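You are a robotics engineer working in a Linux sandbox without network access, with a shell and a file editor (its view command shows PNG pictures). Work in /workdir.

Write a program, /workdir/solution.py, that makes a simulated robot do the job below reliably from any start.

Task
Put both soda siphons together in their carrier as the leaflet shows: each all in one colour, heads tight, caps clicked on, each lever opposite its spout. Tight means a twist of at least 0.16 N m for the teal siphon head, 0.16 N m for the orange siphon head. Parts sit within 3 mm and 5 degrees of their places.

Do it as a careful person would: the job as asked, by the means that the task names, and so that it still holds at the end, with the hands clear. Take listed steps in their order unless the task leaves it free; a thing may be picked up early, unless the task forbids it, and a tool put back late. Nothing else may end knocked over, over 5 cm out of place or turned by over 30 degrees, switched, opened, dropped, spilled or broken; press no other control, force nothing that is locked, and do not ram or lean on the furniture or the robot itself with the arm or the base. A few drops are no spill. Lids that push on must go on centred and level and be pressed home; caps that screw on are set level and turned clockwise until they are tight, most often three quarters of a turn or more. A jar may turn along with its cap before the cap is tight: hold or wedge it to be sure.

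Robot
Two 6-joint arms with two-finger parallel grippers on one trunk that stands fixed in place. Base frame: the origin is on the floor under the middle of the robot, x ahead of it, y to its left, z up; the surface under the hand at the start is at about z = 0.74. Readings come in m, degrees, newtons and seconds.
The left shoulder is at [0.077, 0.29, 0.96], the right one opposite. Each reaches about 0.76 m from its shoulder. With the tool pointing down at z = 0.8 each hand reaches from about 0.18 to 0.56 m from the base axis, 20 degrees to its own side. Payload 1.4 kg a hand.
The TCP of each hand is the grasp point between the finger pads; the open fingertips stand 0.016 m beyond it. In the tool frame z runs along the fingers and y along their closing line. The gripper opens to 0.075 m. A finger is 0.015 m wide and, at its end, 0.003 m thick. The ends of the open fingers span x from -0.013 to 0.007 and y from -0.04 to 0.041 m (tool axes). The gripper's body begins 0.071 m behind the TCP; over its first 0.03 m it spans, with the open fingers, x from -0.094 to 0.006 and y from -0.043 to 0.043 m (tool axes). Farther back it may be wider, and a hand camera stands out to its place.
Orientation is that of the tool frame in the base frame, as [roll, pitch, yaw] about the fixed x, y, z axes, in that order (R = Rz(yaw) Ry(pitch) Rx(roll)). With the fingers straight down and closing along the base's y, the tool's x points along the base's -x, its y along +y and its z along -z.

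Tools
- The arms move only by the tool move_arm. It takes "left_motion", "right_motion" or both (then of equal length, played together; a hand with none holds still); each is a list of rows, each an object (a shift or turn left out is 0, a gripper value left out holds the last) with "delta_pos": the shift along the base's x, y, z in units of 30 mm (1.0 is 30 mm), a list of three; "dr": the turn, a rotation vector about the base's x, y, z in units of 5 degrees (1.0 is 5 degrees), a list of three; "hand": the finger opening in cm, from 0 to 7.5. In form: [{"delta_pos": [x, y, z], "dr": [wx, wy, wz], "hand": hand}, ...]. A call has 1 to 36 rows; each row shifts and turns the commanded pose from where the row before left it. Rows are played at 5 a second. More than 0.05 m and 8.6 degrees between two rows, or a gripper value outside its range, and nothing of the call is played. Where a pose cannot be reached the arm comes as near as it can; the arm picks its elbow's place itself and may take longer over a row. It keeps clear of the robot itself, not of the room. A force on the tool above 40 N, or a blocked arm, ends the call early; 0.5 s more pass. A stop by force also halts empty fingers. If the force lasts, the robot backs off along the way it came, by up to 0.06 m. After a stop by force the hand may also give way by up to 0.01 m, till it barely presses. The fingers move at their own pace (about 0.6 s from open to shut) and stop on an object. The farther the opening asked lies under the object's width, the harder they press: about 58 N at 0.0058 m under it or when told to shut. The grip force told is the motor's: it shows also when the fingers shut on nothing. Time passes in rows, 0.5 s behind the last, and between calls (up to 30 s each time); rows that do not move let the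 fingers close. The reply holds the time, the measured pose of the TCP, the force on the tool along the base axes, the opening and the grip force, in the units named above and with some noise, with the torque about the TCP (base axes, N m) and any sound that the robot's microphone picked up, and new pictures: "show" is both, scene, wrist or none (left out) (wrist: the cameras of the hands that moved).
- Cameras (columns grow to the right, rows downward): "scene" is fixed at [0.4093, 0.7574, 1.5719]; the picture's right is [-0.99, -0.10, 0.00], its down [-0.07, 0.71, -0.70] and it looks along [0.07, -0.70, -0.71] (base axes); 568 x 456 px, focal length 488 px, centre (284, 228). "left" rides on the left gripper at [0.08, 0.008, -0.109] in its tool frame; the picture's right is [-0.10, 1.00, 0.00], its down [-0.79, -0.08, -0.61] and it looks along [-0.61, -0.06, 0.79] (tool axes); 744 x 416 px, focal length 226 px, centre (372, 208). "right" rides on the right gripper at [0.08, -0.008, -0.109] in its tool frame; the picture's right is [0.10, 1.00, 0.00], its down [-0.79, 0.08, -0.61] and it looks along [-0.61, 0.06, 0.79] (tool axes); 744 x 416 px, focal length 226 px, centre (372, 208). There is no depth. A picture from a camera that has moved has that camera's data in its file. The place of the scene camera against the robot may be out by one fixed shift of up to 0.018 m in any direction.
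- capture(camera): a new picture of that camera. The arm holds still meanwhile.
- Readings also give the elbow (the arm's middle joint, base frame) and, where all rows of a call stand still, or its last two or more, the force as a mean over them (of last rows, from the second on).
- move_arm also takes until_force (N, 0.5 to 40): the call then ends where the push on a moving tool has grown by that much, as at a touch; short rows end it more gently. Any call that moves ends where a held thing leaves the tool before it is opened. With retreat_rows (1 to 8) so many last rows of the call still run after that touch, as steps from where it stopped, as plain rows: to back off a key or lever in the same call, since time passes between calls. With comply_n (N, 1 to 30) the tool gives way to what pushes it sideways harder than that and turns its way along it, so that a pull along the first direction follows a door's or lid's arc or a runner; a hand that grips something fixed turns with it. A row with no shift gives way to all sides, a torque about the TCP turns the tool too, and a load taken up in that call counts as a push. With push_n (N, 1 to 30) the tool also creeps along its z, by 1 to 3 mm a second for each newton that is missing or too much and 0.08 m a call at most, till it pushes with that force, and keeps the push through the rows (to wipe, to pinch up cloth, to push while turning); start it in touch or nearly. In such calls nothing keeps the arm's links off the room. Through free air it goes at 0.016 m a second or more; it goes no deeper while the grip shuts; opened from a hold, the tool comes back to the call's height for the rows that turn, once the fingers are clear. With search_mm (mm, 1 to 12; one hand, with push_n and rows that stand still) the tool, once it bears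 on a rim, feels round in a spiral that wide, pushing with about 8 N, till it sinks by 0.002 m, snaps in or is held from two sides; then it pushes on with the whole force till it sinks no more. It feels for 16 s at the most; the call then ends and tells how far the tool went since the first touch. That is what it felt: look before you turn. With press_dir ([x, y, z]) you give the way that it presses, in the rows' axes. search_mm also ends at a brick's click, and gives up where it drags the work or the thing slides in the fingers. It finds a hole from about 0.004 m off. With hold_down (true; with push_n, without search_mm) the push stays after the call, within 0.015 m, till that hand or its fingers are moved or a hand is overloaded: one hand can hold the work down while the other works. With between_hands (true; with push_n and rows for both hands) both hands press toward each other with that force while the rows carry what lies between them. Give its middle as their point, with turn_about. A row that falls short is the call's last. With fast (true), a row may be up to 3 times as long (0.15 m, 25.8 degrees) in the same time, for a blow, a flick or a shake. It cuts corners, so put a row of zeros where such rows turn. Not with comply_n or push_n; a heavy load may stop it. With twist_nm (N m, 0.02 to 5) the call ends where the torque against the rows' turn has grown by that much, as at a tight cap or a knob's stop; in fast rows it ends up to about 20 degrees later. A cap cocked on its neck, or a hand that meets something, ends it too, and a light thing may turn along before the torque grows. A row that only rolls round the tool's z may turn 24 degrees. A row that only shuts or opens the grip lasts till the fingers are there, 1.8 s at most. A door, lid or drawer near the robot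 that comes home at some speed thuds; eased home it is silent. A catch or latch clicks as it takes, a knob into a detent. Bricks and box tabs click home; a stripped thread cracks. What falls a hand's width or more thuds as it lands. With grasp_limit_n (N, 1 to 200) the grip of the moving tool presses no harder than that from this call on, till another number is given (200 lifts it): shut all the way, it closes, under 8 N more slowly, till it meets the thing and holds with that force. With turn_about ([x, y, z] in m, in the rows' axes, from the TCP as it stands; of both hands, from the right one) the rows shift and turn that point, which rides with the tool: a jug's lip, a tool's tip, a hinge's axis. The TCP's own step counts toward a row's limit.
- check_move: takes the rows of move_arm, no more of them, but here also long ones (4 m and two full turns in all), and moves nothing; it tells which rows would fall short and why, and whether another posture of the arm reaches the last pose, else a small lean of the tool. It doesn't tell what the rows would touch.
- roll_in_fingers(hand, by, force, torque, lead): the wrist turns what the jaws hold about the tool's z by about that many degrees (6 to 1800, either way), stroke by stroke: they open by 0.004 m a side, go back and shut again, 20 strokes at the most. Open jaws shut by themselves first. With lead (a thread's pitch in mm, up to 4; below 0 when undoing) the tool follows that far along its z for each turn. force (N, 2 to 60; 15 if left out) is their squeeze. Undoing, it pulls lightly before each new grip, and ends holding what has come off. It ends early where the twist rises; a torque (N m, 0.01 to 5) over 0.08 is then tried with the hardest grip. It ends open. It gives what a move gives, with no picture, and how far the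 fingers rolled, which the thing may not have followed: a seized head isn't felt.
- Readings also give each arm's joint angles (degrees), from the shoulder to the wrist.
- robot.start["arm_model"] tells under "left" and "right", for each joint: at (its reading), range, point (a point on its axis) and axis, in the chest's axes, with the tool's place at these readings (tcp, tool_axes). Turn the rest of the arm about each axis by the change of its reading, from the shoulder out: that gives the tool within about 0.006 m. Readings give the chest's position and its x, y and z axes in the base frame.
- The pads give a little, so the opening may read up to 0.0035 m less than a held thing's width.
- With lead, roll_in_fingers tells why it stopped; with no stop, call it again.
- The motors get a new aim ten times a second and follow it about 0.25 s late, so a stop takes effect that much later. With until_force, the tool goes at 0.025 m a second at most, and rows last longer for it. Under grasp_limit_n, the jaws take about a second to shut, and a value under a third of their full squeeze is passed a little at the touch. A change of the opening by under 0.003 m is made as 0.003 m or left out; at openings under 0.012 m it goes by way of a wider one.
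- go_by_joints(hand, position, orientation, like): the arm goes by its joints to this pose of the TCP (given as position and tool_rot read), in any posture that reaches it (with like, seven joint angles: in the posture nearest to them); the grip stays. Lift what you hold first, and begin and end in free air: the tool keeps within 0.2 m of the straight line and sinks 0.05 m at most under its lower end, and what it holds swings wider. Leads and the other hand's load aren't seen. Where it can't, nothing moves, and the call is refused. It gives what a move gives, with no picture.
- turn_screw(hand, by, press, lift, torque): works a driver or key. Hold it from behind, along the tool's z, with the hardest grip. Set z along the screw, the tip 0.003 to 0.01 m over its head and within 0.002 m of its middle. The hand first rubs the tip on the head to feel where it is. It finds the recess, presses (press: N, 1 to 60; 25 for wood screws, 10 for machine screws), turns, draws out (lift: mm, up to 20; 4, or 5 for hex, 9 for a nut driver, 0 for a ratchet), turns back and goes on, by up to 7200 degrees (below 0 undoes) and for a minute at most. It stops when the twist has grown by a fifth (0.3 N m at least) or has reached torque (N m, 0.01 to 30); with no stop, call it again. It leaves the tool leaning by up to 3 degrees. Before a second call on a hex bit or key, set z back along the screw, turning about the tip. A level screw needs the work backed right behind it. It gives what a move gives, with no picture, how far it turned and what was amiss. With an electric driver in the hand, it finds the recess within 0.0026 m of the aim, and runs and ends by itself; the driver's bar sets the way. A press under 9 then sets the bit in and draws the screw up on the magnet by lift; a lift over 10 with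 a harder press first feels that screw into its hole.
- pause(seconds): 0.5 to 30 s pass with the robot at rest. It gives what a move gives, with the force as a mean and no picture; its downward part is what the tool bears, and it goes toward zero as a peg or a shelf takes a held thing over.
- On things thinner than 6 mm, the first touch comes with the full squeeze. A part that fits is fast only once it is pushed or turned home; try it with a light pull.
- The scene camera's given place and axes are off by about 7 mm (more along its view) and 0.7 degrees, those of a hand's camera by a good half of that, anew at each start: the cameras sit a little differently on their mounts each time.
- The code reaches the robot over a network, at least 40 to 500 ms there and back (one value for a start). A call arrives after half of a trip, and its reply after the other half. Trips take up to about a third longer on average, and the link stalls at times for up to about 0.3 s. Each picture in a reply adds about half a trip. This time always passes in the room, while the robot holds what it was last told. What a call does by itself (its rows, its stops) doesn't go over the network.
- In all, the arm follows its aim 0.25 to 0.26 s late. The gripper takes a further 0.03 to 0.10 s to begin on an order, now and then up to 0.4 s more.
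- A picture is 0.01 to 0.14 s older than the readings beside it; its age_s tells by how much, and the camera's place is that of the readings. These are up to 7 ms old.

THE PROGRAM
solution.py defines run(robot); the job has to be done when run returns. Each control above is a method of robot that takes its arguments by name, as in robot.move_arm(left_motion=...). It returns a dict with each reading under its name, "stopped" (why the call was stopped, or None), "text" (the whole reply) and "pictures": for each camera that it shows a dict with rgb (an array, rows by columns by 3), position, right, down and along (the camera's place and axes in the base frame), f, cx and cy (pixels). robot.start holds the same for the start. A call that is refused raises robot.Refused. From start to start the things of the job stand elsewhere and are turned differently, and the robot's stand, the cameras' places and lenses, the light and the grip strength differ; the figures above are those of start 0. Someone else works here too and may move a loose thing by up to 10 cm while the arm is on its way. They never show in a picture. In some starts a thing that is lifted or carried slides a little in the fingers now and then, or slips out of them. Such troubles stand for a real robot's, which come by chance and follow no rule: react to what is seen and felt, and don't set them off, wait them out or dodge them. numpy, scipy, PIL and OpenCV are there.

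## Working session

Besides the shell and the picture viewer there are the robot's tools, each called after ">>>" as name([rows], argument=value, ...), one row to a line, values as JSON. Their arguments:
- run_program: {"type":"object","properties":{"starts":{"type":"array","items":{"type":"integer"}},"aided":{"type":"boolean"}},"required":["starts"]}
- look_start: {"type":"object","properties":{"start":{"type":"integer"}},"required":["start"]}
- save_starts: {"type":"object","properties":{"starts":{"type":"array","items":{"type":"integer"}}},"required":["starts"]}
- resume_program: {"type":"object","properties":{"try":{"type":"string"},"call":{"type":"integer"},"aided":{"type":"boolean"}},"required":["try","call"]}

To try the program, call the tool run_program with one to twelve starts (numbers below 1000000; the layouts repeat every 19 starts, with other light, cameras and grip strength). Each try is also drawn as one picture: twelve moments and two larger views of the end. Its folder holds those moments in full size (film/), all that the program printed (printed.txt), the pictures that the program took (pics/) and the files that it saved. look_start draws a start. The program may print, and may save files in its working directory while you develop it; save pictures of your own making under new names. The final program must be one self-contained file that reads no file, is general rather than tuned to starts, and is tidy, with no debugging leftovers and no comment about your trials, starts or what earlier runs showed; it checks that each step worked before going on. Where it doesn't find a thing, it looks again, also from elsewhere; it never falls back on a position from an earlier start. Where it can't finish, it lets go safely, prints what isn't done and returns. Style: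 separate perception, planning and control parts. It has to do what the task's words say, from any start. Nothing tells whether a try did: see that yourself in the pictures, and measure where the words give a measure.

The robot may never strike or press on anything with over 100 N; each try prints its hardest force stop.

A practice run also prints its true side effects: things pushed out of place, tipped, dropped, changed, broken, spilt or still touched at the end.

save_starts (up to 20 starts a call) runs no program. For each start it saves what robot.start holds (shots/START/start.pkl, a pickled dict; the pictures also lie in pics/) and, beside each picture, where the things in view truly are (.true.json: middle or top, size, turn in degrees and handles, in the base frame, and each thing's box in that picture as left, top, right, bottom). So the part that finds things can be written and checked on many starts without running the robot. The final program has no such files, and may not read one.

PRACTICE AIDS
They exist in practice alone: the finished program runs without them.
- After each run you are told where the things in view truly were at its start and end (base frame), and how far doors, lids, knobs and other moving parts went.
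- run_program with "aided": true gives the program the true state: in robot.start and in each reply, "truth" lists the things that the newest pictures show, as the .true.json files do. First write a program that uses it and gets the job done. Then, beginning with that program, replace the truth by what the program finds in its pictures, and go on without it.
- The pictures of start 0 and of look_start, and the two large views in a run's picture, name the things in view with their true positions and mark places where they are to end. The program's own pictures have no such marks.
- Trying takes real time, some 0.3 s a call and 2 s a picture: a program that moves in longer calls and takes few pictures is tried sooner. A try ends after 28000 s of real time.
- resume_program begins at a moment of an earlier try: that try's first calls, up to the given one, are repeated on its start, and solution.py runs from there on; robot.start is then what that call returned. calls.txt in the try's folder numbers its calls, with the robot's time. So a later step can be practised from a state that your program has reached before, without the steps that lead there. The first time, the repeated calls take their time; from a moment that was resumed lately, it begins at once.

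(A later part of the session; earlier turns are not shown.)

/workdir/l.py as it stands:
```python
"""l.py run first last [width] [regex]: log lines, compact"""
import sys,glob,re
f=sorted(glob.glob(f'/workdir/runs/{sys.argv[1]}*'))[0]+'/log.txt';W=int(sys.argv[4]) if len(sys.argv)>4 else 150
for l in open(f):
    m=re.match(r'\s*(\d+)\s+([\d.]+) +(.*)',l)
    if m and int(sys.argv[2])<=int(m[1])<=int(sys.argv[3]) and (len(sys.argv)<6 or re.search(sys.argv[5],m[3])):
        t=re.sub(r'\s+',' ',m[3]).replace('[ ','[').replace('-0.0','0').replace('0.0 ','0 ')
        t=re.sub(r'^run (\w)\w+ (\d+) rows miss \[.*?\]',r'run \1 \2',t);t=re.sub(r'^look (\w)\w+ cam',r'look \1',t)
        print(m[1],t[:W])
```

```bash
cd /workdir && python3 l.py 039_start31 392 463 170 | grep -v "^[0-9]* \(trial\|run\|trim\)" | cut -c1-190
```

```text
392 look s 0.1mm 0.04deg wcarrier:192/99 tbottle:76/99 obottle:73/98 bstand:102/99 wtube:27/99 ohead:54/98 ocap:34/99 rseal:39/99 rseal:26/99 MISSED:white tube MISSED:brass p
392 DROPPED teal head
392 TRUTH teal siphon head [0.754, 0.033, 0.756] yaw -172.0 tilt 110 [0.713, 0.798] {}
392 TRUTH orange siphon head [0.715, -0.311, 0.756] yaw 60 tilt 90 [0.727, 0.786] {}
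392 STEP action
392 search teal head
393 look s 0.1mm 0.01deg wcarrier:192/99 tbottle:81/99 obottle:73/98 bstand:102/99 wtube:27/99 ohead:54/98 ocap:34/99 rseal:39/99 rseal:26/99 MISSED:white tube MISSED:brass p
394 look l 0.4mm 0.04deg tbottle:36/99 rseal:66/99 MISSED:white tube MISSED:brass pin
395 look r 1.3mm 0.06deg tbottle:235/99^1.3 obottle:181/99^1.3 MISSED:white tube MISSED:brass pin
395 find teal head ['0.53/107', '0.53/107', '0.51/90', '0.51/107', '0.51/90', '0.49/0', '0.48/90', '0.48/90', '0.47/107'] [0.76 0.06 0.77]
395 look_closer [0.76 0.04 0.76] [-0.69 0.65 -0.33]
395 watch right
396 watching True from [-326.23 -145.21 180.5 ]
397 look r 0.4mm 0.07deg wcarrier:511/99 tbottle:196/98 obottle:221/99 rseal:93/99 rseal:128/99 MISSED:white tube MISSED:brass pin
397 watch right
398 watching True from [-221.55 -160.35 134.97]
399 look r 0.4mm 0.31deg wcarrier:177/99^1.5 obottle:275/99^1.1 ohead:253/97^1.4 MISSED:white tube MISSED:brass pin
399 find teal head ['0.61/107', '0.56/107', '0.56/107', '0.54/90', '0.51/90', '0.51/90', '0.49/90', '0.48/107', '0.48/90', '0.47/90', '0.46/107', '0.45/90', '0.43/107'] [0.79
399 closer True [0.76 0.04 0.76] [-0.67 0.66 -0.35]
399 TRUTH teal siphon head [0.754, 0.033, 0.756] yaw -172.0 tilt 110 [0.713, 0.798] {}
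399 TRUTH orange siphon head [0.715, -0.311, 0.756] yaw 60 tilt 90 [0.727, 0.786] {}
399 AT [0.76 0.04 0.76] [-0.67 0.66 -0.35]
399 take_anyhow teal head
399 rake teal head at [0.76 0.04 0.76] [-0.53 -0.75 -0.41]
399 take white tube left lean 90 at [0.49 -0.21 0.75] q [-49. 56. 95. -62. -2. 3.]
401 park right
405 look l 1.2mm 0.01deg wtube:208/99^1.5 MISSED:white tube MISSED:brass pin
407 look l 0.8mm 0.05deg wtube:148/98^9.2 wtube:386/99^1.3 MISSED:brass pin
412 fingers (0, 20) 17.0
414 look l 0.0mm 0.00deg wtube:341/99 MISSED:brass pin
418 look l 0.3mm 0.04deg wtube:31/94^6.3 wtube:345/99 ohead:204/99 MISSED:brass pin
419 look s 0.1mm 0.01deg wcarrier:124/98 obottle:72/98 bstand:124/99 ohead:72/98 tcap:30/99 rseal:39/99 rseal:45/99 MISSED:white tube MISSED:brass pin
428 look l 1.4mm 0.17deg obottle:138/99^1.1 wtube:345/99 ohead:236/98^1.3 MISSED:white tube MISSED:brass pin
429 look s 0.1mm 0.01deg wcarrier:116/99 obottle:73/99 bstand:124/99 ohead:72/98 tcap:30/99 rseal:39/99 rseal:45/99 MISSED:white tube MISSED:brass pin
440 search teal head
441 look s 0.0mm 0.01deg wcarrier:127/98 obottle:70/98 bstand:124/99 ohead:72/98 tcap:30/99 rseal:39/99 rseal:45/99 MISSED:white tube MISSED:brass pin
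442 look l 1.0mm 0.28deg wtube:40/97^5.8 wtube:371/99 ohead:252/99^3.0 MISSED:white tube MISSED:brass pin
443 look r 1.1mm 0.03deg wcarrier:99/96^1.2 bstand:54/99^1.2 ohead:127/98^1.4 tcap:56/99^1.3 MISSED:white tube MISSED:brass pin
443 find teal head ['0.45/90', '0.45/107', '0.44/107', '0.43/107', '0.43/107', '0.42/90', '0.42/107', '0.41/90', '0.40/90', '0.40/107', '0.40/107', '0.39/90', '0.37/90', '0.3
443 look_closer [0.75 0.04 0.76] [-0.57 0.82 0.03]
443 watch right
444 watching True from [-287.94 -206.52 176.86]
445 look r 0.4mm 0.17deg wcarrier:467/98 tbottle:203/99 obottle:185/99 wtube:94/93^12.3 wtube:150/99^2.4 rseal:39/99 rseal:93/99^1.3 MISSED:brass pin
445 watch right
446 watching True from [-182.29 -203.07 135.84]
447 look r 0.3mm 0.05deg wcarrier:143/99 obottle:320/99 wtube:92/94 wtube:225/99 MISSED:brass pin
447 find teal head ['0.57/107', '0.56/107', '0.53/107', '0.53/107', '0.52/107', '0.52/107', '0.52/90', '0.51/90', '0.51/90', '0.51/107', '0.48/90', '0.47/90', '0.47/90', '0.4
447 closer True [0.76 0.04 0.76] [-0.66 0.66 -0.35]
447 put_aside 
447 set_down white tube left lean 92 at [0.23 0.29 0.74] q [-2. 32. 118. 27. 0. 4.]
451 look l 0.9mm 0.26deg wcarrier:201/99^1.5 obottle:47/99^1.1 bstand:214/99^2.0 wtube:345/99 ohead:180/99^3.0 ocap:102/99^1.5 rseal:116/99^1.0 MISSED:brass pin
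453 look l 0.6mm 0.18deg wcarrier:227/99 obottle:63/99 bstand:156/99^1.4 wtube:345/99 ohead:199/98^2.0 ocap:125/99 rseal:68/99 MISSED:brass pin
456 fingers (0.033,) 32.9
458 look l 1.3mm 0.08deg wcarrier:210/99 obottle:44/99^1.2 bstand:201/99^1.1 wtube:159/93^1.3 wtube:300/99^1.7 ohead:185/99^1.1 ocap:105/99 rseal:111/99 MISSED:brass pin
458 look_closer [0.76 0.04 0.76] [-0.66 0.66 -0.35]
458 watch right
459 watching True from [-238.84 -264.07 179. ]
460 look r 0.6mm 0.16deg wcarrier:391/98 tbottle:161/99 obottle:274/99 wtube:112/98^1.3 ocap:76/78 rseal:70/99^1.2 MISSED:white tube MISSED:brass pin
460 watch right
460 watching True from [-238.55 -263.86 178.49]
461 look r 0.1mm 0.01deg wcarrier:391/98 tbottle:161/99 obottle:274/99 wtube:112/98 ocap:76/89 rseal:70/99 MISSED:white tube MISSED:brass pin
461 find teal head ['0.47/107', '0.46/107', '0.46/107', '0.43/107', '0.43/90', '0.41/90', '0.40/90', '0.39/90'] [0.76 0.04 0.77]
461 closer True [0.76 0.04 0.76] [-0.69 0.64 -0.35]
461 raked to [0.76 0.04 0.76] [-0.69 0.64 -0.35]
461 take_anyhow teal head
461 rake teal head at [0.76 0.04 0.76] [-0.56 -0.77 -0.31]
461 put_aside 
461 SETBACK there is nowhere to put the white tube down
461 STEP action
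461 recover 
462 TRUTH teal siphon head [0.754, 0.033, 0.756] yaw -172.0 tilt 110 [0.713, 0.798] {}
462 TRUTH orange siphon head [0.715, -0.311, 0.756] yaw 60 tilt 90 [0.727, 0.786] {}
462 AT [0.76 0.04 0.76] [-0.69 0.64 -0.35]
462 take_anyhow teal head
462 rake teal head at [0.76 0.04 0.76] [-0.56 -0.77 -0.31]
462 put_aside 
462 SETBACK there is nowhere to put the white tube down
462 STEP action
462 recover 
463 TRUTH teal siphon head [0.754, 0.033, 0.756] yaw -172.0 tilt 110 [0.713, 0.798] {}
463 TRUTH orange siphon head [0.715, -0.311, 0.756] yaw 60 tilt 90 [0.727, 0.786] {}
463 AT [0.76 0.04 0.76] [-0.69 0.64 -0.35]
463 take_anyhow teal head
463 rake teal head at [0.76 0.04 0.76] [-0.56 -0.77 -0.31]
463 put_aside 
463 SETBACK there is nowhere to put the white tube down
463 END 10:38:52
```

```bash
cd /workdir && cat src/world.py
```

```text
# ======================================================================================
# Perception: the joint estimate
# ======================================================================================

class Belief:
    """Small corrections x to all frames and to the arms' readings, with their joint covariance P."""

    def __init__(self):
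        self.x, self.P = np.zeros(0), np.zeros((0, 0))

    def add(self, spreads, means=0.0):
        slot = slice(len(self.x), len(self.x) + len(spreads))
        self.x, self.P = np.append(self.x, np.zeros(len(spreads)) + means), np.pad(self.P, (0, len(spreads)))
        self.P[slot, slot] = np.diag(np.square(spreads))
        return slot

    def weigh(self, prior, J, info, pull):
        """One Gauss-Newton step from `prior` with evidence on J x. Returns the covariance that would follow."""
        PJ = self.P @ J.T
        gain = np.linalg.solve((np.eye(len(J)) + info @ J @ PJ).T, PJ.T).T
        self.x = prior + gain @ (pull + info @ J @ (self.x - prior))
        P = self.P - gain @ info @ PJ.T
        return (P + P.T) / 2

    def observe(self, J, miss, spread):
        info = np.diag(1 / np.square(spread))
        self.P = self.weigh(self.x, J, info, info @ miss)

    def rewrite(self, slot, rows):
        """The corrections in a slot become the given mix of all the old ones."""
        self.P[slot] = rows @ self.P
        self.P[:, slot] = self.P @ rows.T


def six(shifts, turns):
    return np.r_[np.broadcast_to(shifts, 3), np.broadcast_to(turns, 3)]


class Frame:
    """A pose that is known only roughly, and rides on a parent frame or on the base."""

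    def __init__(self, belief, local=np.eye(4), spread=np.zeros(6), parent=None):
        self.belief, self.local, self.parent = belief, local, parent
        self.slot = belief.add(spread)

    @property
    def T(self):
        own = self.local @ displacement(self.belief.x[self.slot])
        return own if self.parent is None else self.parent.T @ own

    def jacobian(self):
        """The frame's twist in the base frame for each unit of the belief's corrections."""
        J = np.zeros((6, len(self.belief.x))) if self.parent is None else self.parent.jacobian()
        J[:, self.slot] += adjoint(self.T)
        return J

    def against(self, other, point):
        """The same for a point of this frame, less that of another frame."""
        return adjoint(pose(-point)) @ (self.jacobian() - (0 if other is None else other.jacobian()))

    def doubt(self, other, point):
        """The spread of the frame's pose against another frame, along the base's axes."""
        J = self.against(other, point)
        return np.sqrt(abs(((J @ self.belief.P) * J).sum(1)))

    def put(self, T, parent=None):
        """Gives the frame a new mean pose and parent; what is known of its error stays."""
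        self.parent, self.local = parent, T if parent is None else inverse(parent.T) @ T
        self.belief.x[self.slot] = 0

    def take_over(self, frame, parent=None):
        """Takes a frame's present pose and error, and from now on rides on `parent`."""
        J = frame.against(parent, np.zeros(3))
        self.put(frame.T, parent)
        self.belief.rewrite(self.slot, adjoint(inverse(self.T)) @ J)

    def rides_on(self, other):
        return self.parent is not None and (self.parent is other or self.parent.rides_on(other))


class Thing(Frame):
    """A part or fixture. Its play is how it can shift and turn unseen: along the base's axes, or a holding tool's."""
    SLIDES, LOOSE, SNUG = six((MM, MM, 0), (0, 0, 1.5 * DEG)), six(MM, 2 * DEG), six((0.2 * MM, 0.2 * MM, 0.05 * MM), 0.1 * DEG)
    IN_GRIP = six((MM, 0.15 * MM, MM), (0.5 * DEG, 2 * DEG, 0.5 * DEG))

    def __init__(self, belief, kind, colour):
        super().__init__(belief)
        self.kind, self.colour, self.shape = kind, colour, part_shape(kind, colour)
        self.name, self.play = f'{colour} {kind}', self.SLIDES
        self.found = False  # its pose is known
        self.missed = False  # the last good look didn't show it there
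        self.upset = False  # it may rest in an unusual way
        self.firm = False  # it was last taken with a hold that will do for fitting it
        self.berths = []  # the holes that it may have dropped into: each a thing, and a pose on that

    @property
    def middle(self):
        return carry(self.T, self.shape.middle)

    @property
    def small(self):
        return self.shape.radius < 0.06

    @property
    def lean(self):
        return angle_between(self.T[:3, 2], UP)

    def attach(self, parent, play):
        """From now on the thing rides on another frame, or on the base."""
        self.take_over(self, parent)
        self.play = play

    def reset(self, T, spread, play, parent=None, camera=None):
        """Starts afresh with the thing at T. If a camera saw it there on the table, it shares that camera's error."""
        self.put(T, parent)
        J = np.zeros((6, len(self.belief.x)))
        if camera is not None:
            ray, seen = T[:3, 3] - camera.T[:3, 3], camera.against(None, T[:3, 3])
            J[:3], J[5] = seen[:3] - np.outer(ray / min(ray[2], -0.3 * norm(ray)), seen[2]), seen[5]
            J[2] = 0
        self.belief.rewrite(self.slot, adjoint(pose(R=T[:3, :3].T)) @ J)
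        self.loosen(spread)
        self.found, self.missed, self.play = True, False, play

    def loosen(self, spread, pivot=None):
        """Adds to the error, along the axes of the pose `pivot` and about its origin. Spin is tracked only on the table."""
        A = adjoint(inverse(self.T) @ (pose(self.middle) if pivot is None else pivot))
        A[5] *= self.kind not in ROUND and self.parent is None
        self.belief.P[self.slot, self.slot] += (A * np.square(spread)) @ A.T

    def shake(self, amount=1.0):
        """Allows for so much of its play."""
        self.loosen(amount * self.play, self.parent.T if isinstance(self.parent, Hand) else None)

    def lose(self):
        self.attach(None, self.SLIDES)
        self.found, self.upset = False, True

    def supports(self):
        """The things under this one, from the top down."""
        return [self.parent, *self.parent.supports()] if isinstance(self.parent, Thing) else []

    def expect(self, T, spread, frame=None):
        """Takes as evidence that the thing lies at T, a pose that rides on `frame`."""
        self.belief.observe(self.against(frame, T[:3, 3]), mismatch(self.T, T), spread)


class Hand(Frame):
    """Where a tool truly is: the readings, with offsets, give and backlash in the joints, and some wobble."""
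    WOBBLE, BACKLASH = six(0.5 * MM, 0.1 * DEG), 0.15 * DEG
    # For each joint: a fixed offset, give under the arm's weight, slack taken up by weight, and by the last move.
    TYPICAL = np.array([[0, 0, 0, 0, 0, 0], [0, .05, .1, .2, .3, 0], [0, 0, 0, 0, .08, .16], [-.14, -.06, -.02, -.02, -.06, -.06]]) * DEG
    SPREADS = np.array([[1, 1, 1.5, 2.5, 2.5, 2.5], [0, .03, .08, .2, .3, 0], [0, 0, 0, .1, .05, .05], [.05] * 6]) * DEG
    JOINT_SIGNS = {'left': (-1, 1, 1, 1, 1, 1), 'right': (1, 1, 1, 1, -1, -1)}

    def __init__(self, belief, side, reply):
        self.side, self.name = side, f'{side} hand'
        self.foot = Frame(belief, pose(FEET[side]), six(8 * MM, DEG))
        self.errors = belief.add(self.SPREADS.ravel(), self.TYPICAL.ravel())
        self.belief, self.parent, self.slot = belief, self.foot, belief.add(self.WOBBLE)
        self.gap, self.last_way = reply[f'{side}_finger_gap'], np.zeros(6)
        self.take(self.joints_in(reply))
        read = pose(FEET[side]) @ forward(self.reading)
        self.camera = Frame(belief, inverse(read) @ camera_pose(reply['pictures'][side]), six((3 * MM, 3 * MM, 5 * MM), 0.4 * DEG), self)
        self.fingers = [Finger(self, sign) for sign in FINGERS]
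        belief.observe(self.against(None, read[:3, 3])[:3], np.zeros(3), np.full(3, 8 * MM))

    def joints_in(self, reply):
        """The joint readings, refined by the reading of the tool's pose."""
        q = (np.delete(reply[f'{self.side}_joint angles'], 2) - (0, 0, 0, 0, 90, 0)) * self.JOINT_SIGNS[self.side] * DEG
        R = Rotation.from_euler('xyz', reply[f'{self.side}_tool_rot'], degrees=True).as_matrix()
        T, frames = pose(np.subtract(reply[f'{self.side}_position'], FEET[self.side]), R), joint_frames(q)
        weights = six(DEG / MM, 1)
        J = joint_twists(frames, T[:3, 3]) * weights[:, None]
        return q + np.linalg.solve(J.T @ J + np.eye(6), J.T @ (weights * mismatch(frames[6], T)))

    def causes_at(self, q):
        torques = weight_torques(q)
        return np.array([np.ones(6), torques, np.tanh(torques / 0.05), self.last_way])

    def take(self, reading):
        self.reading, self.causes = reading, self.causes_at(reading)

    def offsets(self, causes):
        return (causes * self.belief.x[self.errors].reshape(4, 6)).sum(0)

    def follow(self, reply, path=None):
        """Takes in new readings, after a move along `path` or after holding still."""
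        self.gap, reading = reply[f'{self.side}_finger_gap'], self.joints_in(reply)
        travel = abs(reading - self.reading).max()
        if path is None and travel < 0.15 * DEG:
            return
        q = self.reading
        for later in [] if path is None else path:
            later = np.where(abs(later - reading) > DEG, later, q)
            self.last_way, q = np.clip(self.last_way + (later - q) / self.BACKLASH, -1, 1), later
        self.last_way = np.clip(self.last_way + (reading - q) / self.BACKLASH, -1, 1)
        self.take(reading)
        self.forget_wobble(0.96 * math.exp(-travel / (8 * DEG)))

    def forget_wobble(self, kept):
        self.belief.x[self.slot] *= kept
        self.belief.rewrite(self.slot, kept * np.eye(len(self.belief.x))[self.slot])
        self.belief.P[self.slot, self.slot] += (1 - kept ** 2) * np.diag(self.WOBBLE ** 2)

    @property
    def joints(self):
        return self.reading + self.offsets(self.causes)

    @property
    def local(self):
        return forward(self.joints)

    def frames(self, readings):
        """The true frames of the joints and the tool at other readings."""
        return self.foot.T @ joint_frames(readings + self.offsets(self.causes))

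    def readings_for(self, tools):
        """The readings at which the tool truly is at these poses, or NaN."""
        return joints_for(inverse(self.foot.T) @ tools @ displacement(-self.belief.x[self.slot])) - self.offsets(self.causes)

    def jacobian(self):
        J = super().jacobian()
        J[:, self.errors] += np.tile(joint_twists(self.frames(self.reading), np.zeros(3)), 4) * self.causes.ravel()
        return J

    def bodies(self, reading=None):
        """The arm's own (shape, pose, margin), as it may hide things or be in the way."""
        frames = self.frames(self.reading if reading is None else reading)
        T = frames[6] @ displacement(self.belief.x[self.slot])
        return ([(shape, T @ shift(y=sign * self.gap / 2), 1.5 * MM) for sign, shape in FINGERS.items()]
                + [(PALM, T, 3 * MM), (CAMERA_BODY, T, 3 * MM)] + [(shape, frames[joint], 8 * MM) for joint, shape in LINKS])


class Finger:
    """An empty finger, whose outline tells how the camera sits on the hand."""

    def __init__(self, hand, sign):
        self.hand, self.sign, self.shape, self.jacobian = hand, sign, FINGERS[sign], hand.jacobian

    @property
    def T(self):
        return self.hand.T @ shift(y=self.sign * self.hand.gap / 2)


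class Sighting:
    """What one view tells of one thing."""
    POINT_NOISE, EDGE_BIAS, SHAPE_ERROR = 0.3, 0.2, six(0.12 * MM, 0.15 * DEG)

    def __init__(self, view, thing):
        self.view, self.thing = view, thing
        self.outline = outline = Outline(view, thing.shape, thing.T)
        self.foreshortened = False  # a tube's swing between the fingers hardly shows in their own camera
        if isinstance(thing, Thing) and thing.parent is not None:
            outline.keep(outline.colours != 'steel')
            self.foreshortened = thing.kind == 'tube' and thing.parent.name == f'{view.name} hand'
        if isinstance(thing, Finger) and len(outline):
            backdrop = sample(view.light, outline.across(np.array([10.0])))[:, 0]
            outline.keep(outline.rim & (outline.local[:, 2] > -0.044) & (backdrop > 110))

    def seek(self, P, narrowing):
        """Looks for the outline as far off as it may be. Returns the widest reach, in pixels."""
        outline, T = self.outline, self.thing.T
        outline.pixels = self.view.project(carry(T, outline.local))[0]
        self.J = self.thing.jacobian() - self.view.camera.jacobian()
        slopes = outline.slopes(self.view, T)[1]
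        spreads = np.sqrt(abs(((slopes @ (self.J @ P @ self.J.T)) * slopes).sum(1)))
        self.reach = np.clip(np.minimum(3 * spreads + 1, 18) * narrowing, 1.8, None)
        self.offsets, self.clear = outline.seek_edge(self.view, self.reach)
        wide = (self.reach > 5) & ~np.isin(outline.colours, GREYS)
        if wide.any():
            offsets, clear = outline.seek_colour(self.view, self.reach)
            self.offsets[wide], self.clear[wide] = offsets[wide], clear[wide]
        return self.reach.max()

    def evidence(self, sharpness):
        """Information on the thing's twist against the camera, and the pull on it, less what may be bias."""
        T = self.thing.T
        moved, slopes = self.outline.slopes(self.view, T)
        self.misses = self.offsets - moved
        weights = self.clear / (1 + (self.misses * sharpness / self.reach) ** 2) ** 2
        weights *= min(1, self.outline.spacing / 4) / (self.POINT_NOISE * np.maximum(1, self.reach / 3)) ** 2
        A = np.column_stack([slopes, self.outline.rim])
        bias = np.diag([0] * 6 + [self.EDGE_BIAS])
        bias[:6, :6] = adjoint(pose(carry(T, self.outline.local.mean(0)))) * self.SHAPE_ERROR
        if self.foreshortened:
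            bias = np.column_stack([bias, np.append(adjoint(self.thing.parent.T)[:, 4] * 10 * DEG, 0)])
        info, pull = A.T @ (A * weights[:, None]), A.T @ (weights * self.misses)
        lessen = np.linalg.inv(np.eye(7) + info @ bias @ bias.T)
        return (lessen @ info)[:6, :6], (lessen @ pull)[:6]

    def judge(self):
        """How long the visible rim is, and how much of it has the right colour inside and an edge on it. Glare tells nothing."""
        outline = self.outline
        inner, outer = sample(self.view.light, outline.across(np.array([-2.0, 2.5]))).T
        glare = (inner > 235) & (outer < inner - 15) & (outline.colours != 'white')
        main = outline.rim & (outline.colours != 'steel') & ~glare
        self.length = main.sum() * outline.spacing
        inside = outline.within(self.view, np.array([-3.5, -1.5, 0.5])).max(1) > 0.4
        self.coloured = inside[main].mean() if main.any() else 0
        depths = self.view.project(carry(self.thing.T, outline.local))[1]
        self.edged = ((self.clear > 0.1) & (abs(self.misses) < 0.6 + 0.3 * MM * self.view.f / depths))[main].mean() if main.any() else 0
        self.telling = self.length > 45
        self.agrees = self.coloured > 0.55 and self.edged > 0.3
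        self.proves = self.agrees and self.length > 20 and (self.edged > 0.5 or outline.colours[0] not in GREYS)

    def betters(self, other):
        """Whether clearly more of the rim lies on edges than in another fit, and not just because less of it is in view."""
        return self.edged > max(other.edged + 0.2, 0.55) and self.edged * self.length > 1.15 * other.edged * other.length


class World:
    """All that is believed about the things and the hands, and the latest views of them."""
    MEMORY = 14

    def __init__(self, reply):
        self.belief = belief = Belief()
        self.hands = {side: Hand(belief, side, reply) for side in FEET}
        self.cameras = {side: hand.camera for side, hand in self.hands.items()}
        self.cameras['scene'] = Frame(belief, camera_pose(reply['pictures']['scene']), six(14 * MM, 0.6 * DEG))
        self.balances = {name: grey_balance(reply['pictures'][name]) for name in self.cameras}
        self.clock, self.chance = reply['clock'], np.random.default_rng(0)
        self.table_edge = -0.47  # the y of the table's right edge, behind which stands a wall; near till it is seen
        self.views, self.spare_frames = [], [Frame(belief) for _ in range(self.MEMORY)]
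        self.leaflet, self.carrier, self.stand = (Thing(belief, *pair) for pair in
                                                  (('leaflet', 'paper'), ('carrier', 'wood'), ('stand', 'brown')))
        self.bottles, self.heads, self.caps = ([Thing(belief, kind, colour) for colour in ('teal', 'orange')]
                                               for kind in ('bottle', 'head', 'cap'))
        self.seals, self.pins, self.tubes = ([Thing(belief, *pair) for _ in range(2)] for pair in
                                             (('seal', 'red'), ('pin', 'brass'), ('tube', 'white')))
        self.things = [self.leaflet, self.carrier, *self.bottles, self.stand, *self.tubes, *self.heads, *self.caps,
                       *self.seals, *self.pins]
        for tube, sign in zip(self.tubes, (1, -1)):
            tube.berths.append((self.stand, shift(sign * STAND_HOLE, 0, STAND_FLOOR)))
        self.first_guess = belief.x.copy(), belief.P.copy()

    def known(self):
        return [thing for thing in self.things if thing.found and all(support.found for support in thing.supports())]

    def other(self, hand):
        return next(other for other in self.hands.values() if other is not hand)

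    def load_of(self, hand):
        return next((thing for thing in self.known() if thing.parent is hand), None)

    def loads(self):
        return [thing for thing in self.known() if isinstance(thing.parent, Hand)]

    def view_of(self, name, picture):
        return View(name, picture, self.cameras[name], self.balances[name])

    def robot_bodies(self, view):
        if view.robot_cover is not None:
            return view.robot_bodies
        return [body for side, hand in self.hands.items() for body in hand.bodies()
                if side != view.name or body[0] in (PALM, *FINGERS.values())]

    def remember(self, view):
        """Notes with a view where the camera and the robot were, so that it can be searched later."""
        frame = self.spare_frames.pop() if self.spare_frames else self.views.pop(0).camera
        frame.take_over(view.camera)
        view.camera, view.T, view.robot_bodies = frame, frame.T, self.robot_bodies(view)
        view.hands = {hand: (hand.reading, hand.causes, hand.gap) for hand in self.hands.values()}
        view.robot_cover = np.zeros(view.size[::-1], np.uint8)
        for shape, T, _ in view.robot_bodies:
            view.paint(view.robot_cover, shape.solids, T)
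        self.views.append(view)

    def sightings(self, view, things):
        sightings = [Sighting(view, thing) for thing in things]
        bodies = [(thing.shape, thing.T, MM) for thing in self.known()] + self.robot_bodies(view)
        if any(isinstance(thing, Finger) for thing in things):
            bodies = [(shape, T, 0) for shape, T, _ in bodies]
        drop_hidden(view, [sighting.outline for sighting in sightings], bodies)
        return [sighting for sighting in sightings if len(sighting.outline) > 5]

    def fit(self, view, things, prior=None):
        """Moves the belief till the outlines of the things lie on the picture's edges."""
        belief = self.belief
        prior = belief.x.copy() if prior is None else prior
        narrowing, reach, sightings = 1.0, math.inf, []
        while reach > 1.8:
            view.T = view.camera.T
            if reach > 4:
                sightings = self.sightings(view, things)
            if not sightings:
                return {}
            reach = max(sighting.seek(belief.P, narrowing) for sighting in sightings)
            narrowing *= 0.55
            J = np.vstack([sighting.J for sighting in sightings])
            for sharpness in (1.5, 2.5, 3):
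                infos, pulls = zip(*(sighting.evidence(sharpness) for sighting in sightings))
                P = belief.weigh(prior, J, block_diag(*infos), np.concatenate(pulls))
                view.T = view.camera.T
        belief.P = P
        for sighting in sightings:
            sighting.judge()
        return {sighting.thing: sighting for sighting in sightings}

    def aim(self, view, things):
        """Fits a camera whose direction is still rough: first tries turns of it for the best overlap of colours."""
        prior = self.belief.x.copy()
        steps = np.arange(-10, 10.1, 1.25) * DEG
        turns = np.array(list(itertools.product(steps, steps, steps[::4] * 0.8)))
        scores = np.zeros(len(turns))
        view.T = view.camera.T
        for thing in things:
            points = carry(thing.T, thing.shape.skin[::len(thing.shape.skin) // 60])
            seen = carry(pose(R=Rotation.from_rotvec(-turns).as_matrix()) @ inverse(view.T), points)
            pixels = view.centre + view.f * seen[..., :2] / np.maximum(seen[..., 2:], 1e-3)
            blurred = cv2.GaussianBlur(view.masks[thing.colour], (0, 0), 2)
            scores += (sample(blurred, pixels) / 255 * view.shows(pixels, seen[..., 2])).sum(1) * (thing.colour not in GREYS)
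        best = turns[np.argmax(scores - 0.03 * (norm(turns, axis=1) / DEG) ** 2)]
        info = np.eye(3) / (0.3 * DEG) ** 2
        self.belief.weigh(prior, view.camera.jacobian()[3:], info, info @ view.T[:3, :3] @ best)
        return self.fit(view, things, prior)

    def track(self, view):
        """Fits a view. A thing that fits badly may have shifted; one that isn't there is left out and marked as missed."""
        belief = self.belief
        things = [thing for thing in self.known() if thing is not self.leaflet]
        fit = self.aim if view.camera.doubt(self.cameras['scene'], view.T[:3, 3])[3:].max() > DEG else self.fit
        x, P = belief.x.copy(), belief.P.copy()

        def attempt(shifted, absent):
            belief.x, belief.P = x.copy(), P.copy()
            for thing in shifted:
                thing.shake(5)
            return fit(view, [thing for thing in things if thing not in absent])

        first = attempt([], [])
        doubtful = [thing for thing, sighting in first.items() if sighting.telling and sighting.edged < 0.65]
        second = attempt(doubtful, []) if doubtful else {}
        shifted = [thing for thing in doubtful if thing in second and second[thing].betters(first[thing])]
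        best = {thing: second[thing] if thing in shifted else first[thing] for thing in first}
        absent = [thing for thing, sighting in best.items() if not sighting.agrees]
        for thing, sighting in best.items():
            if sighting.telling:
                by_edges = thing.parent is None or thing.colour in GREYS and not thing.supports()
                thing.missed = not sighting.agrees if by_edges else sighting.coloured < 0.45
        return attempt(shifted, absent) if doubtful or absent else first

    def take_in(self, view, with_fingers=False):
        if with_fingers and view.name in self.hands:
            self.fit(view, self.hands[view.name].fingers)
        sightings = self.track(view)
        self.remember(view)
        return sightings

    def go_over(self):
        """Fits the latest views anew, starting from the present estimate, so that no early mistake lingers in it."""
        belief, views, (x, P) = self.belief, self.views, self.first_guess
        self.views, self.spare_frames = [], self.spare_frames + [view.camera for view in views]
        belief.P, pull = P.copy(), np.linalg.pinv(P) @ (x - belief.x)
        for thing in self.known():
            thing.shake(8)
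        for view in views:
            for hand, state in view.hands.items():
                hand.reading, hand.causes, hand.gap = state
                hand.forget_wobble(0)
            view.camera, view.robot_cover = self.cameras[view.name], None
            self.take_in(view, with_fingers=True)
        belief.x += belief.P @ pull
```

```bash
cd /workdir && python3 l.py 039_start31 293 366 170 | grep -v "^[0-9]* \(trial\|run\|trim\)" | cut -c1-190; cat src/control.py
```

```text
293 look s 0.0mm 0.00deg wcarrier:190/99 tbottle:83/99 bstand:46/99 thead:28/87 ohead:58/98 ocap:34/99 rseal:39/99 MISSED:white tube
293 DROPPED red seal
293 TRUTH rubber neck seal [0.561, 0.254, 0.747] yaw -50 tilt 0 [0.74, 0.755] {}
293 TRUTH rubber neck seal [0.604, 0.062, 0.792] yaw 159.0 tilt 0 [0.785, 0.8] {}
293 STEP action
293 search red seal
293 shows_in red seal in orange bottle
293 watch right
294 watching True from [-112.84 -127.42 80.36]
295 look r 1.0mm 0.04deg wcarrier:106/99^1.0 tbottle:280/99^1.0 obottle:226/99 rseal:72/99^1.0 MISSED:white tube MISSED:red seal
295 watch right
296 watching True from [-55.88 -177.32 49.59]
297 look r 1.0mm 0.14deg wcarrier:90/99^1.5 tbottle:146/98^1.6 obottle:201/99^1.4 wtube:95/94^14.2 bpin:82/84^1.8 MISSED:red seal
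297 shows False
298 look s 0.0mm 0.00deg wcarrier:192/99 tbottle:83/99 bstand:46/99 thead:28/87 ohead:58/98 ocap:34/99 rseal:39/99
299 look l 0.6mm 0.06deg wcarrier:84/99 tbottle:356/99 obottle:349/99 thead:175/98 ohead:173/99^1.0 MISSED:white tube
300 look r 0.1mm 0.02deg wcarrier:90/99 tbottle:146/98 obottle:265/99 wtube:107/94 bpin:82/84
300 find red seal [] None
300 watch right
301 watching True from [-329.24 -143.99 182.29]
302 look r 0.1mm 0.09deg wcarrier:186/99 tbottle:130/99 obottle:169/99 rseal:68/99 MISSED:white tube
302 find red seal ['0.50/90', '0.50/0', '0.48/90', '0.48/90', '0.47/180', '0.45/90'] [0.6 0.07 0.8 ]
302 look_closer [0.6 0.07 0.79] [0. 0. 1.]
302 watch right
303 watching True from [-219.72 -159.16 138.86]
304 look r 0.6mm 0.02deg wcarrier:648/99 tbottle:242/98 obottle:287/99 bstand:58/99 wtube:302/97^2.2 thead:186/99 ohead:194/99 rseal:160/99 MISSED:white tube
304 watch right
305 watching True from [-246.13 -179.06 256.2 ]
306 look r 0.4mm 0.10deg wcarrier:464/98^1.0 tbottle:131/98^1.0 obottle:186/99 thead:196/99^1.0 ocap:33/99 rseal:62/99^1.2 MISSED:white tube MISSED:brass pin
306 find red seal ['0.66/90', '0.65/0', '0.64/90', '0.64/180', '0.63/90', '0.63/90', '0.62/90', '0.62/90'] [0.6 0.07 0.8 ]
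306 closer True [0.61 0.07 0.79] [0. 0. 1.]
306 TRUTH rubber neck seal [0.561, 0.254, 0.747] yaw -50 tilt 0 [0.74, 0.755] {}
306 TRUTH rubber neck seal [0.604, 0.062, 0.792] yaw 159.0 tilt 0 [0.785, 0.8] {}
306 AT [0.61 0.07 0.79] [0. 0. 1.]
306 take_anyhow red seal
306 rake red seal at [0.61 0.07 0.79] [1. 0. 0.]
308 park right
311 look l 0.4mm 0.07deg tbottle:123/99 obottle:295/99 bstand:93/99 wtube:187/97 thead:101/96 ohead:140/99 tcap:52/99 MISSED:white tube MISSED:brass pin
311 SETBACK the white tube isn't where it was
311 STEP action
311 recover 
313 TRUTH rubber neck seal [0.561, 0.254, 0.747] yaw -50 tilt 0 [0.74, 0.755] {}
313 TRUTH rubber neck seal [0.604, 0.062, 0.792] yaw 159.0 tilt 0 [0.785, 0.8] {}
313 AT [0.61 0.07 0.79] [0. 0. 1.]
313 take_anyhow red seal
313 take red seal left lean 51 at [0.61 0.07 0.79] q [-33. 52. 95. -14. 21. -88.]
317 look l 1.2mm 0.15deg wcarrier:327/99 tbottle:417/99 obottle:229/99 rseal:52/99^1.0 MISSED:white tube MISSED:brass pin
319 look l 0.4mm 0.05deg wcarrier:619/99 tbottle:359/99 obottle:316/99 rseal:39/99 MISSED:white tube MISSED:brass pin
332 look l 0.6mm 0.13deg wcarrier:588/99 tbottle:370/99 obottle:335/99 rseal:64/99 MISSED:white tube MISSED:brass pin
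339 fingers (0, 1.5) 9.2
339 draw_in 
341 look l 0.8mm 0.12deg wcarrier:284/99 tbottle:424/99 obottle:212/99 rseal:42/99^3.0 MISSED:white tube MISSED:brass pin
341 put_aside 
341 set_down red seal left lean 55 at [0.48 0.39 0.75] q [-2. 45. 145. -61. 22. -93.]
345 look l 0.2mm 0.06deg rseal:41/99 MISSED:white tube MISSED:brass pin
347 look l 0.5mm 0.15deg tbottle:161/99^1.3 rseal:39/99 MISSED:white tube MISSED:brass pin
351 fingers (0.0252,) 25.4
353 look l 2.9mm 0.13deg tbottle:33/99 rseal:69/99^4.0 MISSED:white tube MISSED:brass pin
353 TRUTH rubber neck seal [0.561, 0.254, 0.747] yaw -50 tilt 0 [0.74, 0.755] {}
353 TRUTH rubber neck seal [0.471, 0.388, 0.747] yaw -167.0 tilt 0 [0.74, 0.755] {}
353 NOW [0.47 0.39 0.75] [0. 0. 1.]
353 STEP drop
353 take teal head right lean 60 at [0.67 -0.11 0.76] q [3. 68. 66. 12. 24. -98.]
357 look r 0.8mm 0.17deg wcarrier:212/99^1.3 bstand:283/99 thead:250/99 MISSED:white tube MISSED:brass pin
359 look r 1.5mm 0.34deg wcarrier:128/99^1.9 bstand:425/99 thead:331/99 MISSED:white tube MISSED:brass pin
362 fingers (0, 40) 0.0
362 SETBACK the fingers missed the teal head
362 STEP drop
362 recover 
364 fingers (np.float64(0.0492),) 48.9
365 search teal head
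366 look s 0.1mm 0.01deg wcarrier:192/99 tbottle:83/99 obottle:73/99 bstand:122/99 wtube:54/99 ohead:34/97 ocap:34/99 rseal:39/99 MISSED:white tube MISSED:brass pin
# ======================================================================================
# Control: one arm
# ======================================================================================

class Setback(Exception):
    """Something didn't go as planned; the step may be tried anew."""


def eased(rows):
    """Fractions of a way, row by row: speeding up over three rows, and slowing down over the last three."""
    middles = np.arange(rows) + 0.5
    speeds = np.minimum(np.minimum(middles, rows - middles), 3)
    return np.cumsum(speeds) / speeds.sum()


def row_lengths(postures):
    """How many rows of the longest kind each step between these postures would fill."""
    tools = forward(np.array(postures))
    steps = mismatch(tools[:-1], tools[1:])
    return np.maximum(norm(steps[:, :3], axis=1) / 0.046, norm(steps[:, 3:], axis=1) / (8 * DEG))


class Arm:
    """Drives an arm joint by joint. Each joint is a spring with dry friction, so its command has to lead it."""
    STIFFNESS = np.array([80, 80, 80, 10, 10, 10.0])
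    FRICTION = np.array([[0.45, 0.47, 0.2, 0.58, 0.64, 0.68], [0, 0.11, 0.14, 0.41, 0.65, 0]]) * DEG  # unloaded, and for each N m
    BREAKAWAY, KICK_GAIN = np.array([1.1, 1.1, 0.85, 0.75, 0.75, 0.7]), np.array([2.4, 1.8, 2.4, 2.4, 2.4, 2.4])
    SCATTER = np.array([0.05, 0.07, 0.17, 0.09, 0.05, 0.05]) * DEG  # of the smallest turns
    STRETCHED = 55 * DEG  # with its elbow straighter than this, the arm is hard to steer
    WAYS, SUBSETS = np.array([[1], [-1]]), np.array(list(itertools.product((0, 1), repeat=6)))[1:]

    def __init__(self, robot, world, hand):
        self.robot, self.world, self.hand = robot, world, hand
        self.leads, self.kicks = self.WAYS * np.ones(6), self.WAYS * self.BREAKAWAY  # for both ways, in units of the friction
        self.command, self.heard, self.shut, self.opening = hand.reading.copy(), '', False, hand.gap
        self.grip_gap = 0.0  # the fingers' gap when they were last shut
        self.clear_height = 0.0  # straight below this, the hand is down among things

    def friction(self, reading):
        return self.FRICTION[0] + self.FRICTION[1] * abs(weight_torques(reading))

    def yielding(self, force, reading=None):
        """How far the joints' commands must lie off for the tool to exert a force."""
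        frames = self.hand.frames(self.hand.reading if reading is None else reading)
        return joint_twists(frames, frames[6, :3, 3])[:3].T @ force / self.STIFFNESS

    @property
    def burden(self):
        load = self.world.load_of(self.hand)
        return UP * (0 if load is None else WEIGHTS[load.kind])

    @property
    def slack(self):
        """The commands' offset at which no joint creeps."""
        return self.leads.mean(0) * self.friction(self.hand.reading) + self.yielding(self.burden)

    def call(self, method, path=None, **arguments):
        try:
            reply = method(**arguments)
        except self.robot.Refused as refusal:
            raise Setback(f'a move of the {self.hand.name} was refused: {refusal}') from refusal
        self.world.clock = reply['clock']
        self.hand.follow(reply, path)
        self.world.other(self.hand).follow(reply)
        self.heard += ''.join(line for line in reply['text'].split('\n') if line.startswith('heard'))
        return reply

    def wait(self, seconds):
        return self.call(self.robot.pause, seconds=seconds)

    def reset_command(self):
        """Makes the robot's own command the pose at which the hand is, as it drifts over many calls. Close to the stand that is refused."""
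        reply, side = self.wait(0.5), self.hand.side
        command = self.hand.joints_in(reply)
        with contextlib.suppress(Setback):
            self.call(self.robot.go_by_joints, hand=side, position=reply[f'{side}_position'], orientation=reply[f'{side}_tool_rot'],
                      like=reply[f'{side}_joint angles'])
            self.command, self.leads = command, self.leads - self.leads.mean(0)

    def play(self, rows, path=None, **options):
        reply = self.call(self.robot.move_arm, path, **{f'{self.hand.side}_motion': rows}, **options)
        if reply['stopped'] or 'out of reach' in reply['text']:
            for load in self.world.loads() if 'left the tool' in (reply['stopped'] or '') else ():
                load.lose()
            self.command = self.hand.reading
            self.reset_command()
            raise Setback(reply['stopped'] or f"the {self.hand.name} can't reach there")
        return reply

    def send(self, commands, path, gap=None):
        """Plays joint commands as rows, split up where a row would be too long."""
        stations = [self.command]
        for command, length in zip(commands, row_lengths([self.command, *commands])):
            stations += list(np.linspace(stations[-1], command, 2 + int(length))[1:])
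        for first in range(0, len(stations) - 1, 36):
            own = np.array(stations[first:first + 37])
            steps = mismatch(forward(own[:-1]), forward(own[1:])) / six(0.03, 5 * DEG)
            rows = [{'delta_pos': step[:3].tolist(), 'dr': step[3:].tolist()} for step in steps]
            if gap is not None:
                rows[0]['hand'], self.shut, self.opening = float(np.clip(100 * gap, 0, 7.5)), False, gap
            reply = self.play(rows, path)
            self.command = own[-1]
        return reply

    def leading(self, path):
        """The commands that draw the joints along a path, the way each one turns at last, and how far."""
        if not np.isfinite(path).all():
            raise Setback(f"the {self.hand.name} can't reach there")
        start, burden = self.hand.reading, self.burden
        moving = np.ptp(np.vstack([start, path]), axis=0) > 0.3 * DEG
        commands, way, turned_at = [], np.zeros(6), start
        for k, q in enumerate(path):
            ahead = path[min(k + 2, len(path) - 1)] - (path[k - 1] if k else start)
            new_way = np.where(moving & (abs(ahead) > 0.1 * DEG), np.sign(ahead), way)
            kick, turned_at = 1 + 0.3 * (new_way != way), np.where(new_way != way, q, turned_at)
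            way = new_way
            lead = self.leads.mean(0) + way * kick * (self.leads[0] - self.leads[1]) / 2
            commands.append(np.where(moving, q, start) + lead * self.friction(q) + self.yielding(burden, q))
        return np.array(commands), way, abs(path[-1] - turned_at)

    def run(self, path, gap=None, free=True):
        """Follows joint readings row by row. In free air, what is left of the way corrects the leads."""
        commands, way, last_stretch = self.leading(path)
        self.send([*commands, commands[-1], commands[-1], np.where(way != 0, path[-1], self.hand.reading) + self.slack], path, gap)
        miss = path[-1] - self.hand.reading
        if free and abs(miss).max() > 4 * DEG:
            self.reset_command()
            raise Setback(f"the {self.hand.name} didn't get there")
        if free:
            self.leads += 0.25 * (miss / self.friction(path[-1])).clip(-0.6, 0.6) * (last_stretch > 2 * DEG) * (way == self.WAYS)

    def bear_down(self, path, pushes):
        """Follows joint readings while pushing down by so much in each row. Returns the torque about z at their end.

        The robot stops an arm that lags too far behind its command, sooner in a call's last row.
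        """
        gives = np.array([self.yielding(-UP, q) for q in path])
        lags = np.array([row_lengths([q, q + give])[0] for q, give in zip(path, gives)])
        pushes = np.minimum(pushes, np.append(np.full(len(path) - 1, 4.3), 2.0) / lags)
        reply = self.send(self.leading(path)[0] + gives * pushes[:, None], path)
        self.send([self.hand.reading + self.slack], [self.hand.reading])
        return reply[f'{self.hand.side}_wrist_torque'][2]

    def press(self, force):
        """Pushes down with about that force for a moment."""
        pushes = force * np.array([0.3, 0.6, 0.85, 1, 1, 1, 0.6, 0.25])
        self.bear_down(np.tile(self.hand.reading, (len(pushes), 1)), pushes)

    def follow_route(self, route, gap=None):
        path, self.clear_height = [self.hand.reading], 0.0
        for q in route:
            rows = 3 + int(max(10 * row_lengths(np.linspace(path[-1], q, 9)).max(), span(path[-1], q) / 0.04))
            path += list(path[-1] + np.outer(eased(rows), q - path[-1]))
        self.run(np.array(path[1:]), gap)

    def glide(self, tool, step=0.012, **options):
        """Moves the tool along a straight line, by about `step` in each row."""
        way = mismatch(self.hand.T, tool)
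        rows = 2 + int(max(norm(way[:3]), 0.15 * norm(way[3:])) / step)
        self.run(self.hand.readings_for(between(self.hand.T, tool, eased(rows))), **options)

    def pulse(self, turns):
        """Turns joints by about so much with one short kick, and learns how hard they need to be kicked."""
        start, ways, friction = self.hand.reading, np.sign(turns) == self.WAYS, self.friction(self.hand.reading)

        def strength(turned):
            return np.sign(turns) * self.KICK_GAIN * np.sqrt(np.maximum(turned * np.sign(turns), 0) / friction)

        for turns in np.outer(0.7 ** np.arange(8), turns):  # a kick that took two rows would carry much too far
            kicked = start + self.slack + friction * ((self.kicks * ways).sum(0) + strength(turns))
            if row_lengths([self.command, kicked])[0] < 1:
                break
        self.send([kicked, start + self.slack + turns], [start + turns])
        self.kicks = self.kicks + ways * np.clip(0.4 * (strength(turns) - strength(self.hand.reading - start)), -0.15, 0.15)
        self.kicks = self.WAYS * np.clip(self.WAYS * self.kicks, self.BREAKAWAY - 0.5, self.BREAKAWAY + 0.8)

    def error(self, tool, point, tolerance, axes=np.eye(3)):
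        """What is left of the way to `tool` at a point that rides with it, and the joints' effects, in tolerances."""
        T = self.hand.T
        weights = block_diag(axes.T, axes.T) / tolerance[:, None]
        miss = mismatch(pose(point), tool @ inverse(T) @ pose(point))
        return weights @ miss, weights @ joint_twists(self.hand.frames(self.hand.reading), point)

    def trim(self, tool, tolerance, point=None, axes=np.eye(3), pulses=12):
        """Nudges the tool to within a tolerance of a pose, each time with those joints that promise most."""
        held = np.zeros(3) if point is None else carry(inverse(self.hand.T), point)
        for _ in range(pulses):
            miss, J = self.error(tool, carry(self.hand.T, held), tolerance, axes)
            if abs(miss).max() < 1:
                return True
            effects, used = (J * J).sum(0), J.T * self.SUBSETS[..., None]
            options = np.linalg.solve(used @ used.transpose(0, 2, 1) + np.diag(0.1 * effects), used @ miss[:, None])[..., 0]
            left = norm(miss - options @ J.T, axis=1) ** 2 + (0.1 * options ** 2 + self.SUBSETS * self.SCATTER ** 2) @ effects
            turns = options[left.argmin()]
            if span(turns, 0) > 0.014:
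                self.glide(tool)
            else:
                self.pulse(turns)
        return abs(self.error(tool, carry(self.hand.T, held), tolerance, axes)[0]).max() < 1

    def fingers(self, gap, force=None):
        """Opens the fingers to a gap, or shuts them with a force."""
        self.shut, self.opening = force is not None, gap or self.opening
        self.play([{'hand': float(np.clip(100 * gap, 0, 7.5))}], **({'grasp_limit_n': force} if self.shut else {}))
        self.grip_gap = self.hand.gap

    def check_grip(self):
        load = self.world.load_of(self.hand)
        if load is not None and self.hand.gap < 0.4 * self.grip_gap:
            load.lose()
            raise Setback(f'the {load.name} has slipped out of the fingers')
```

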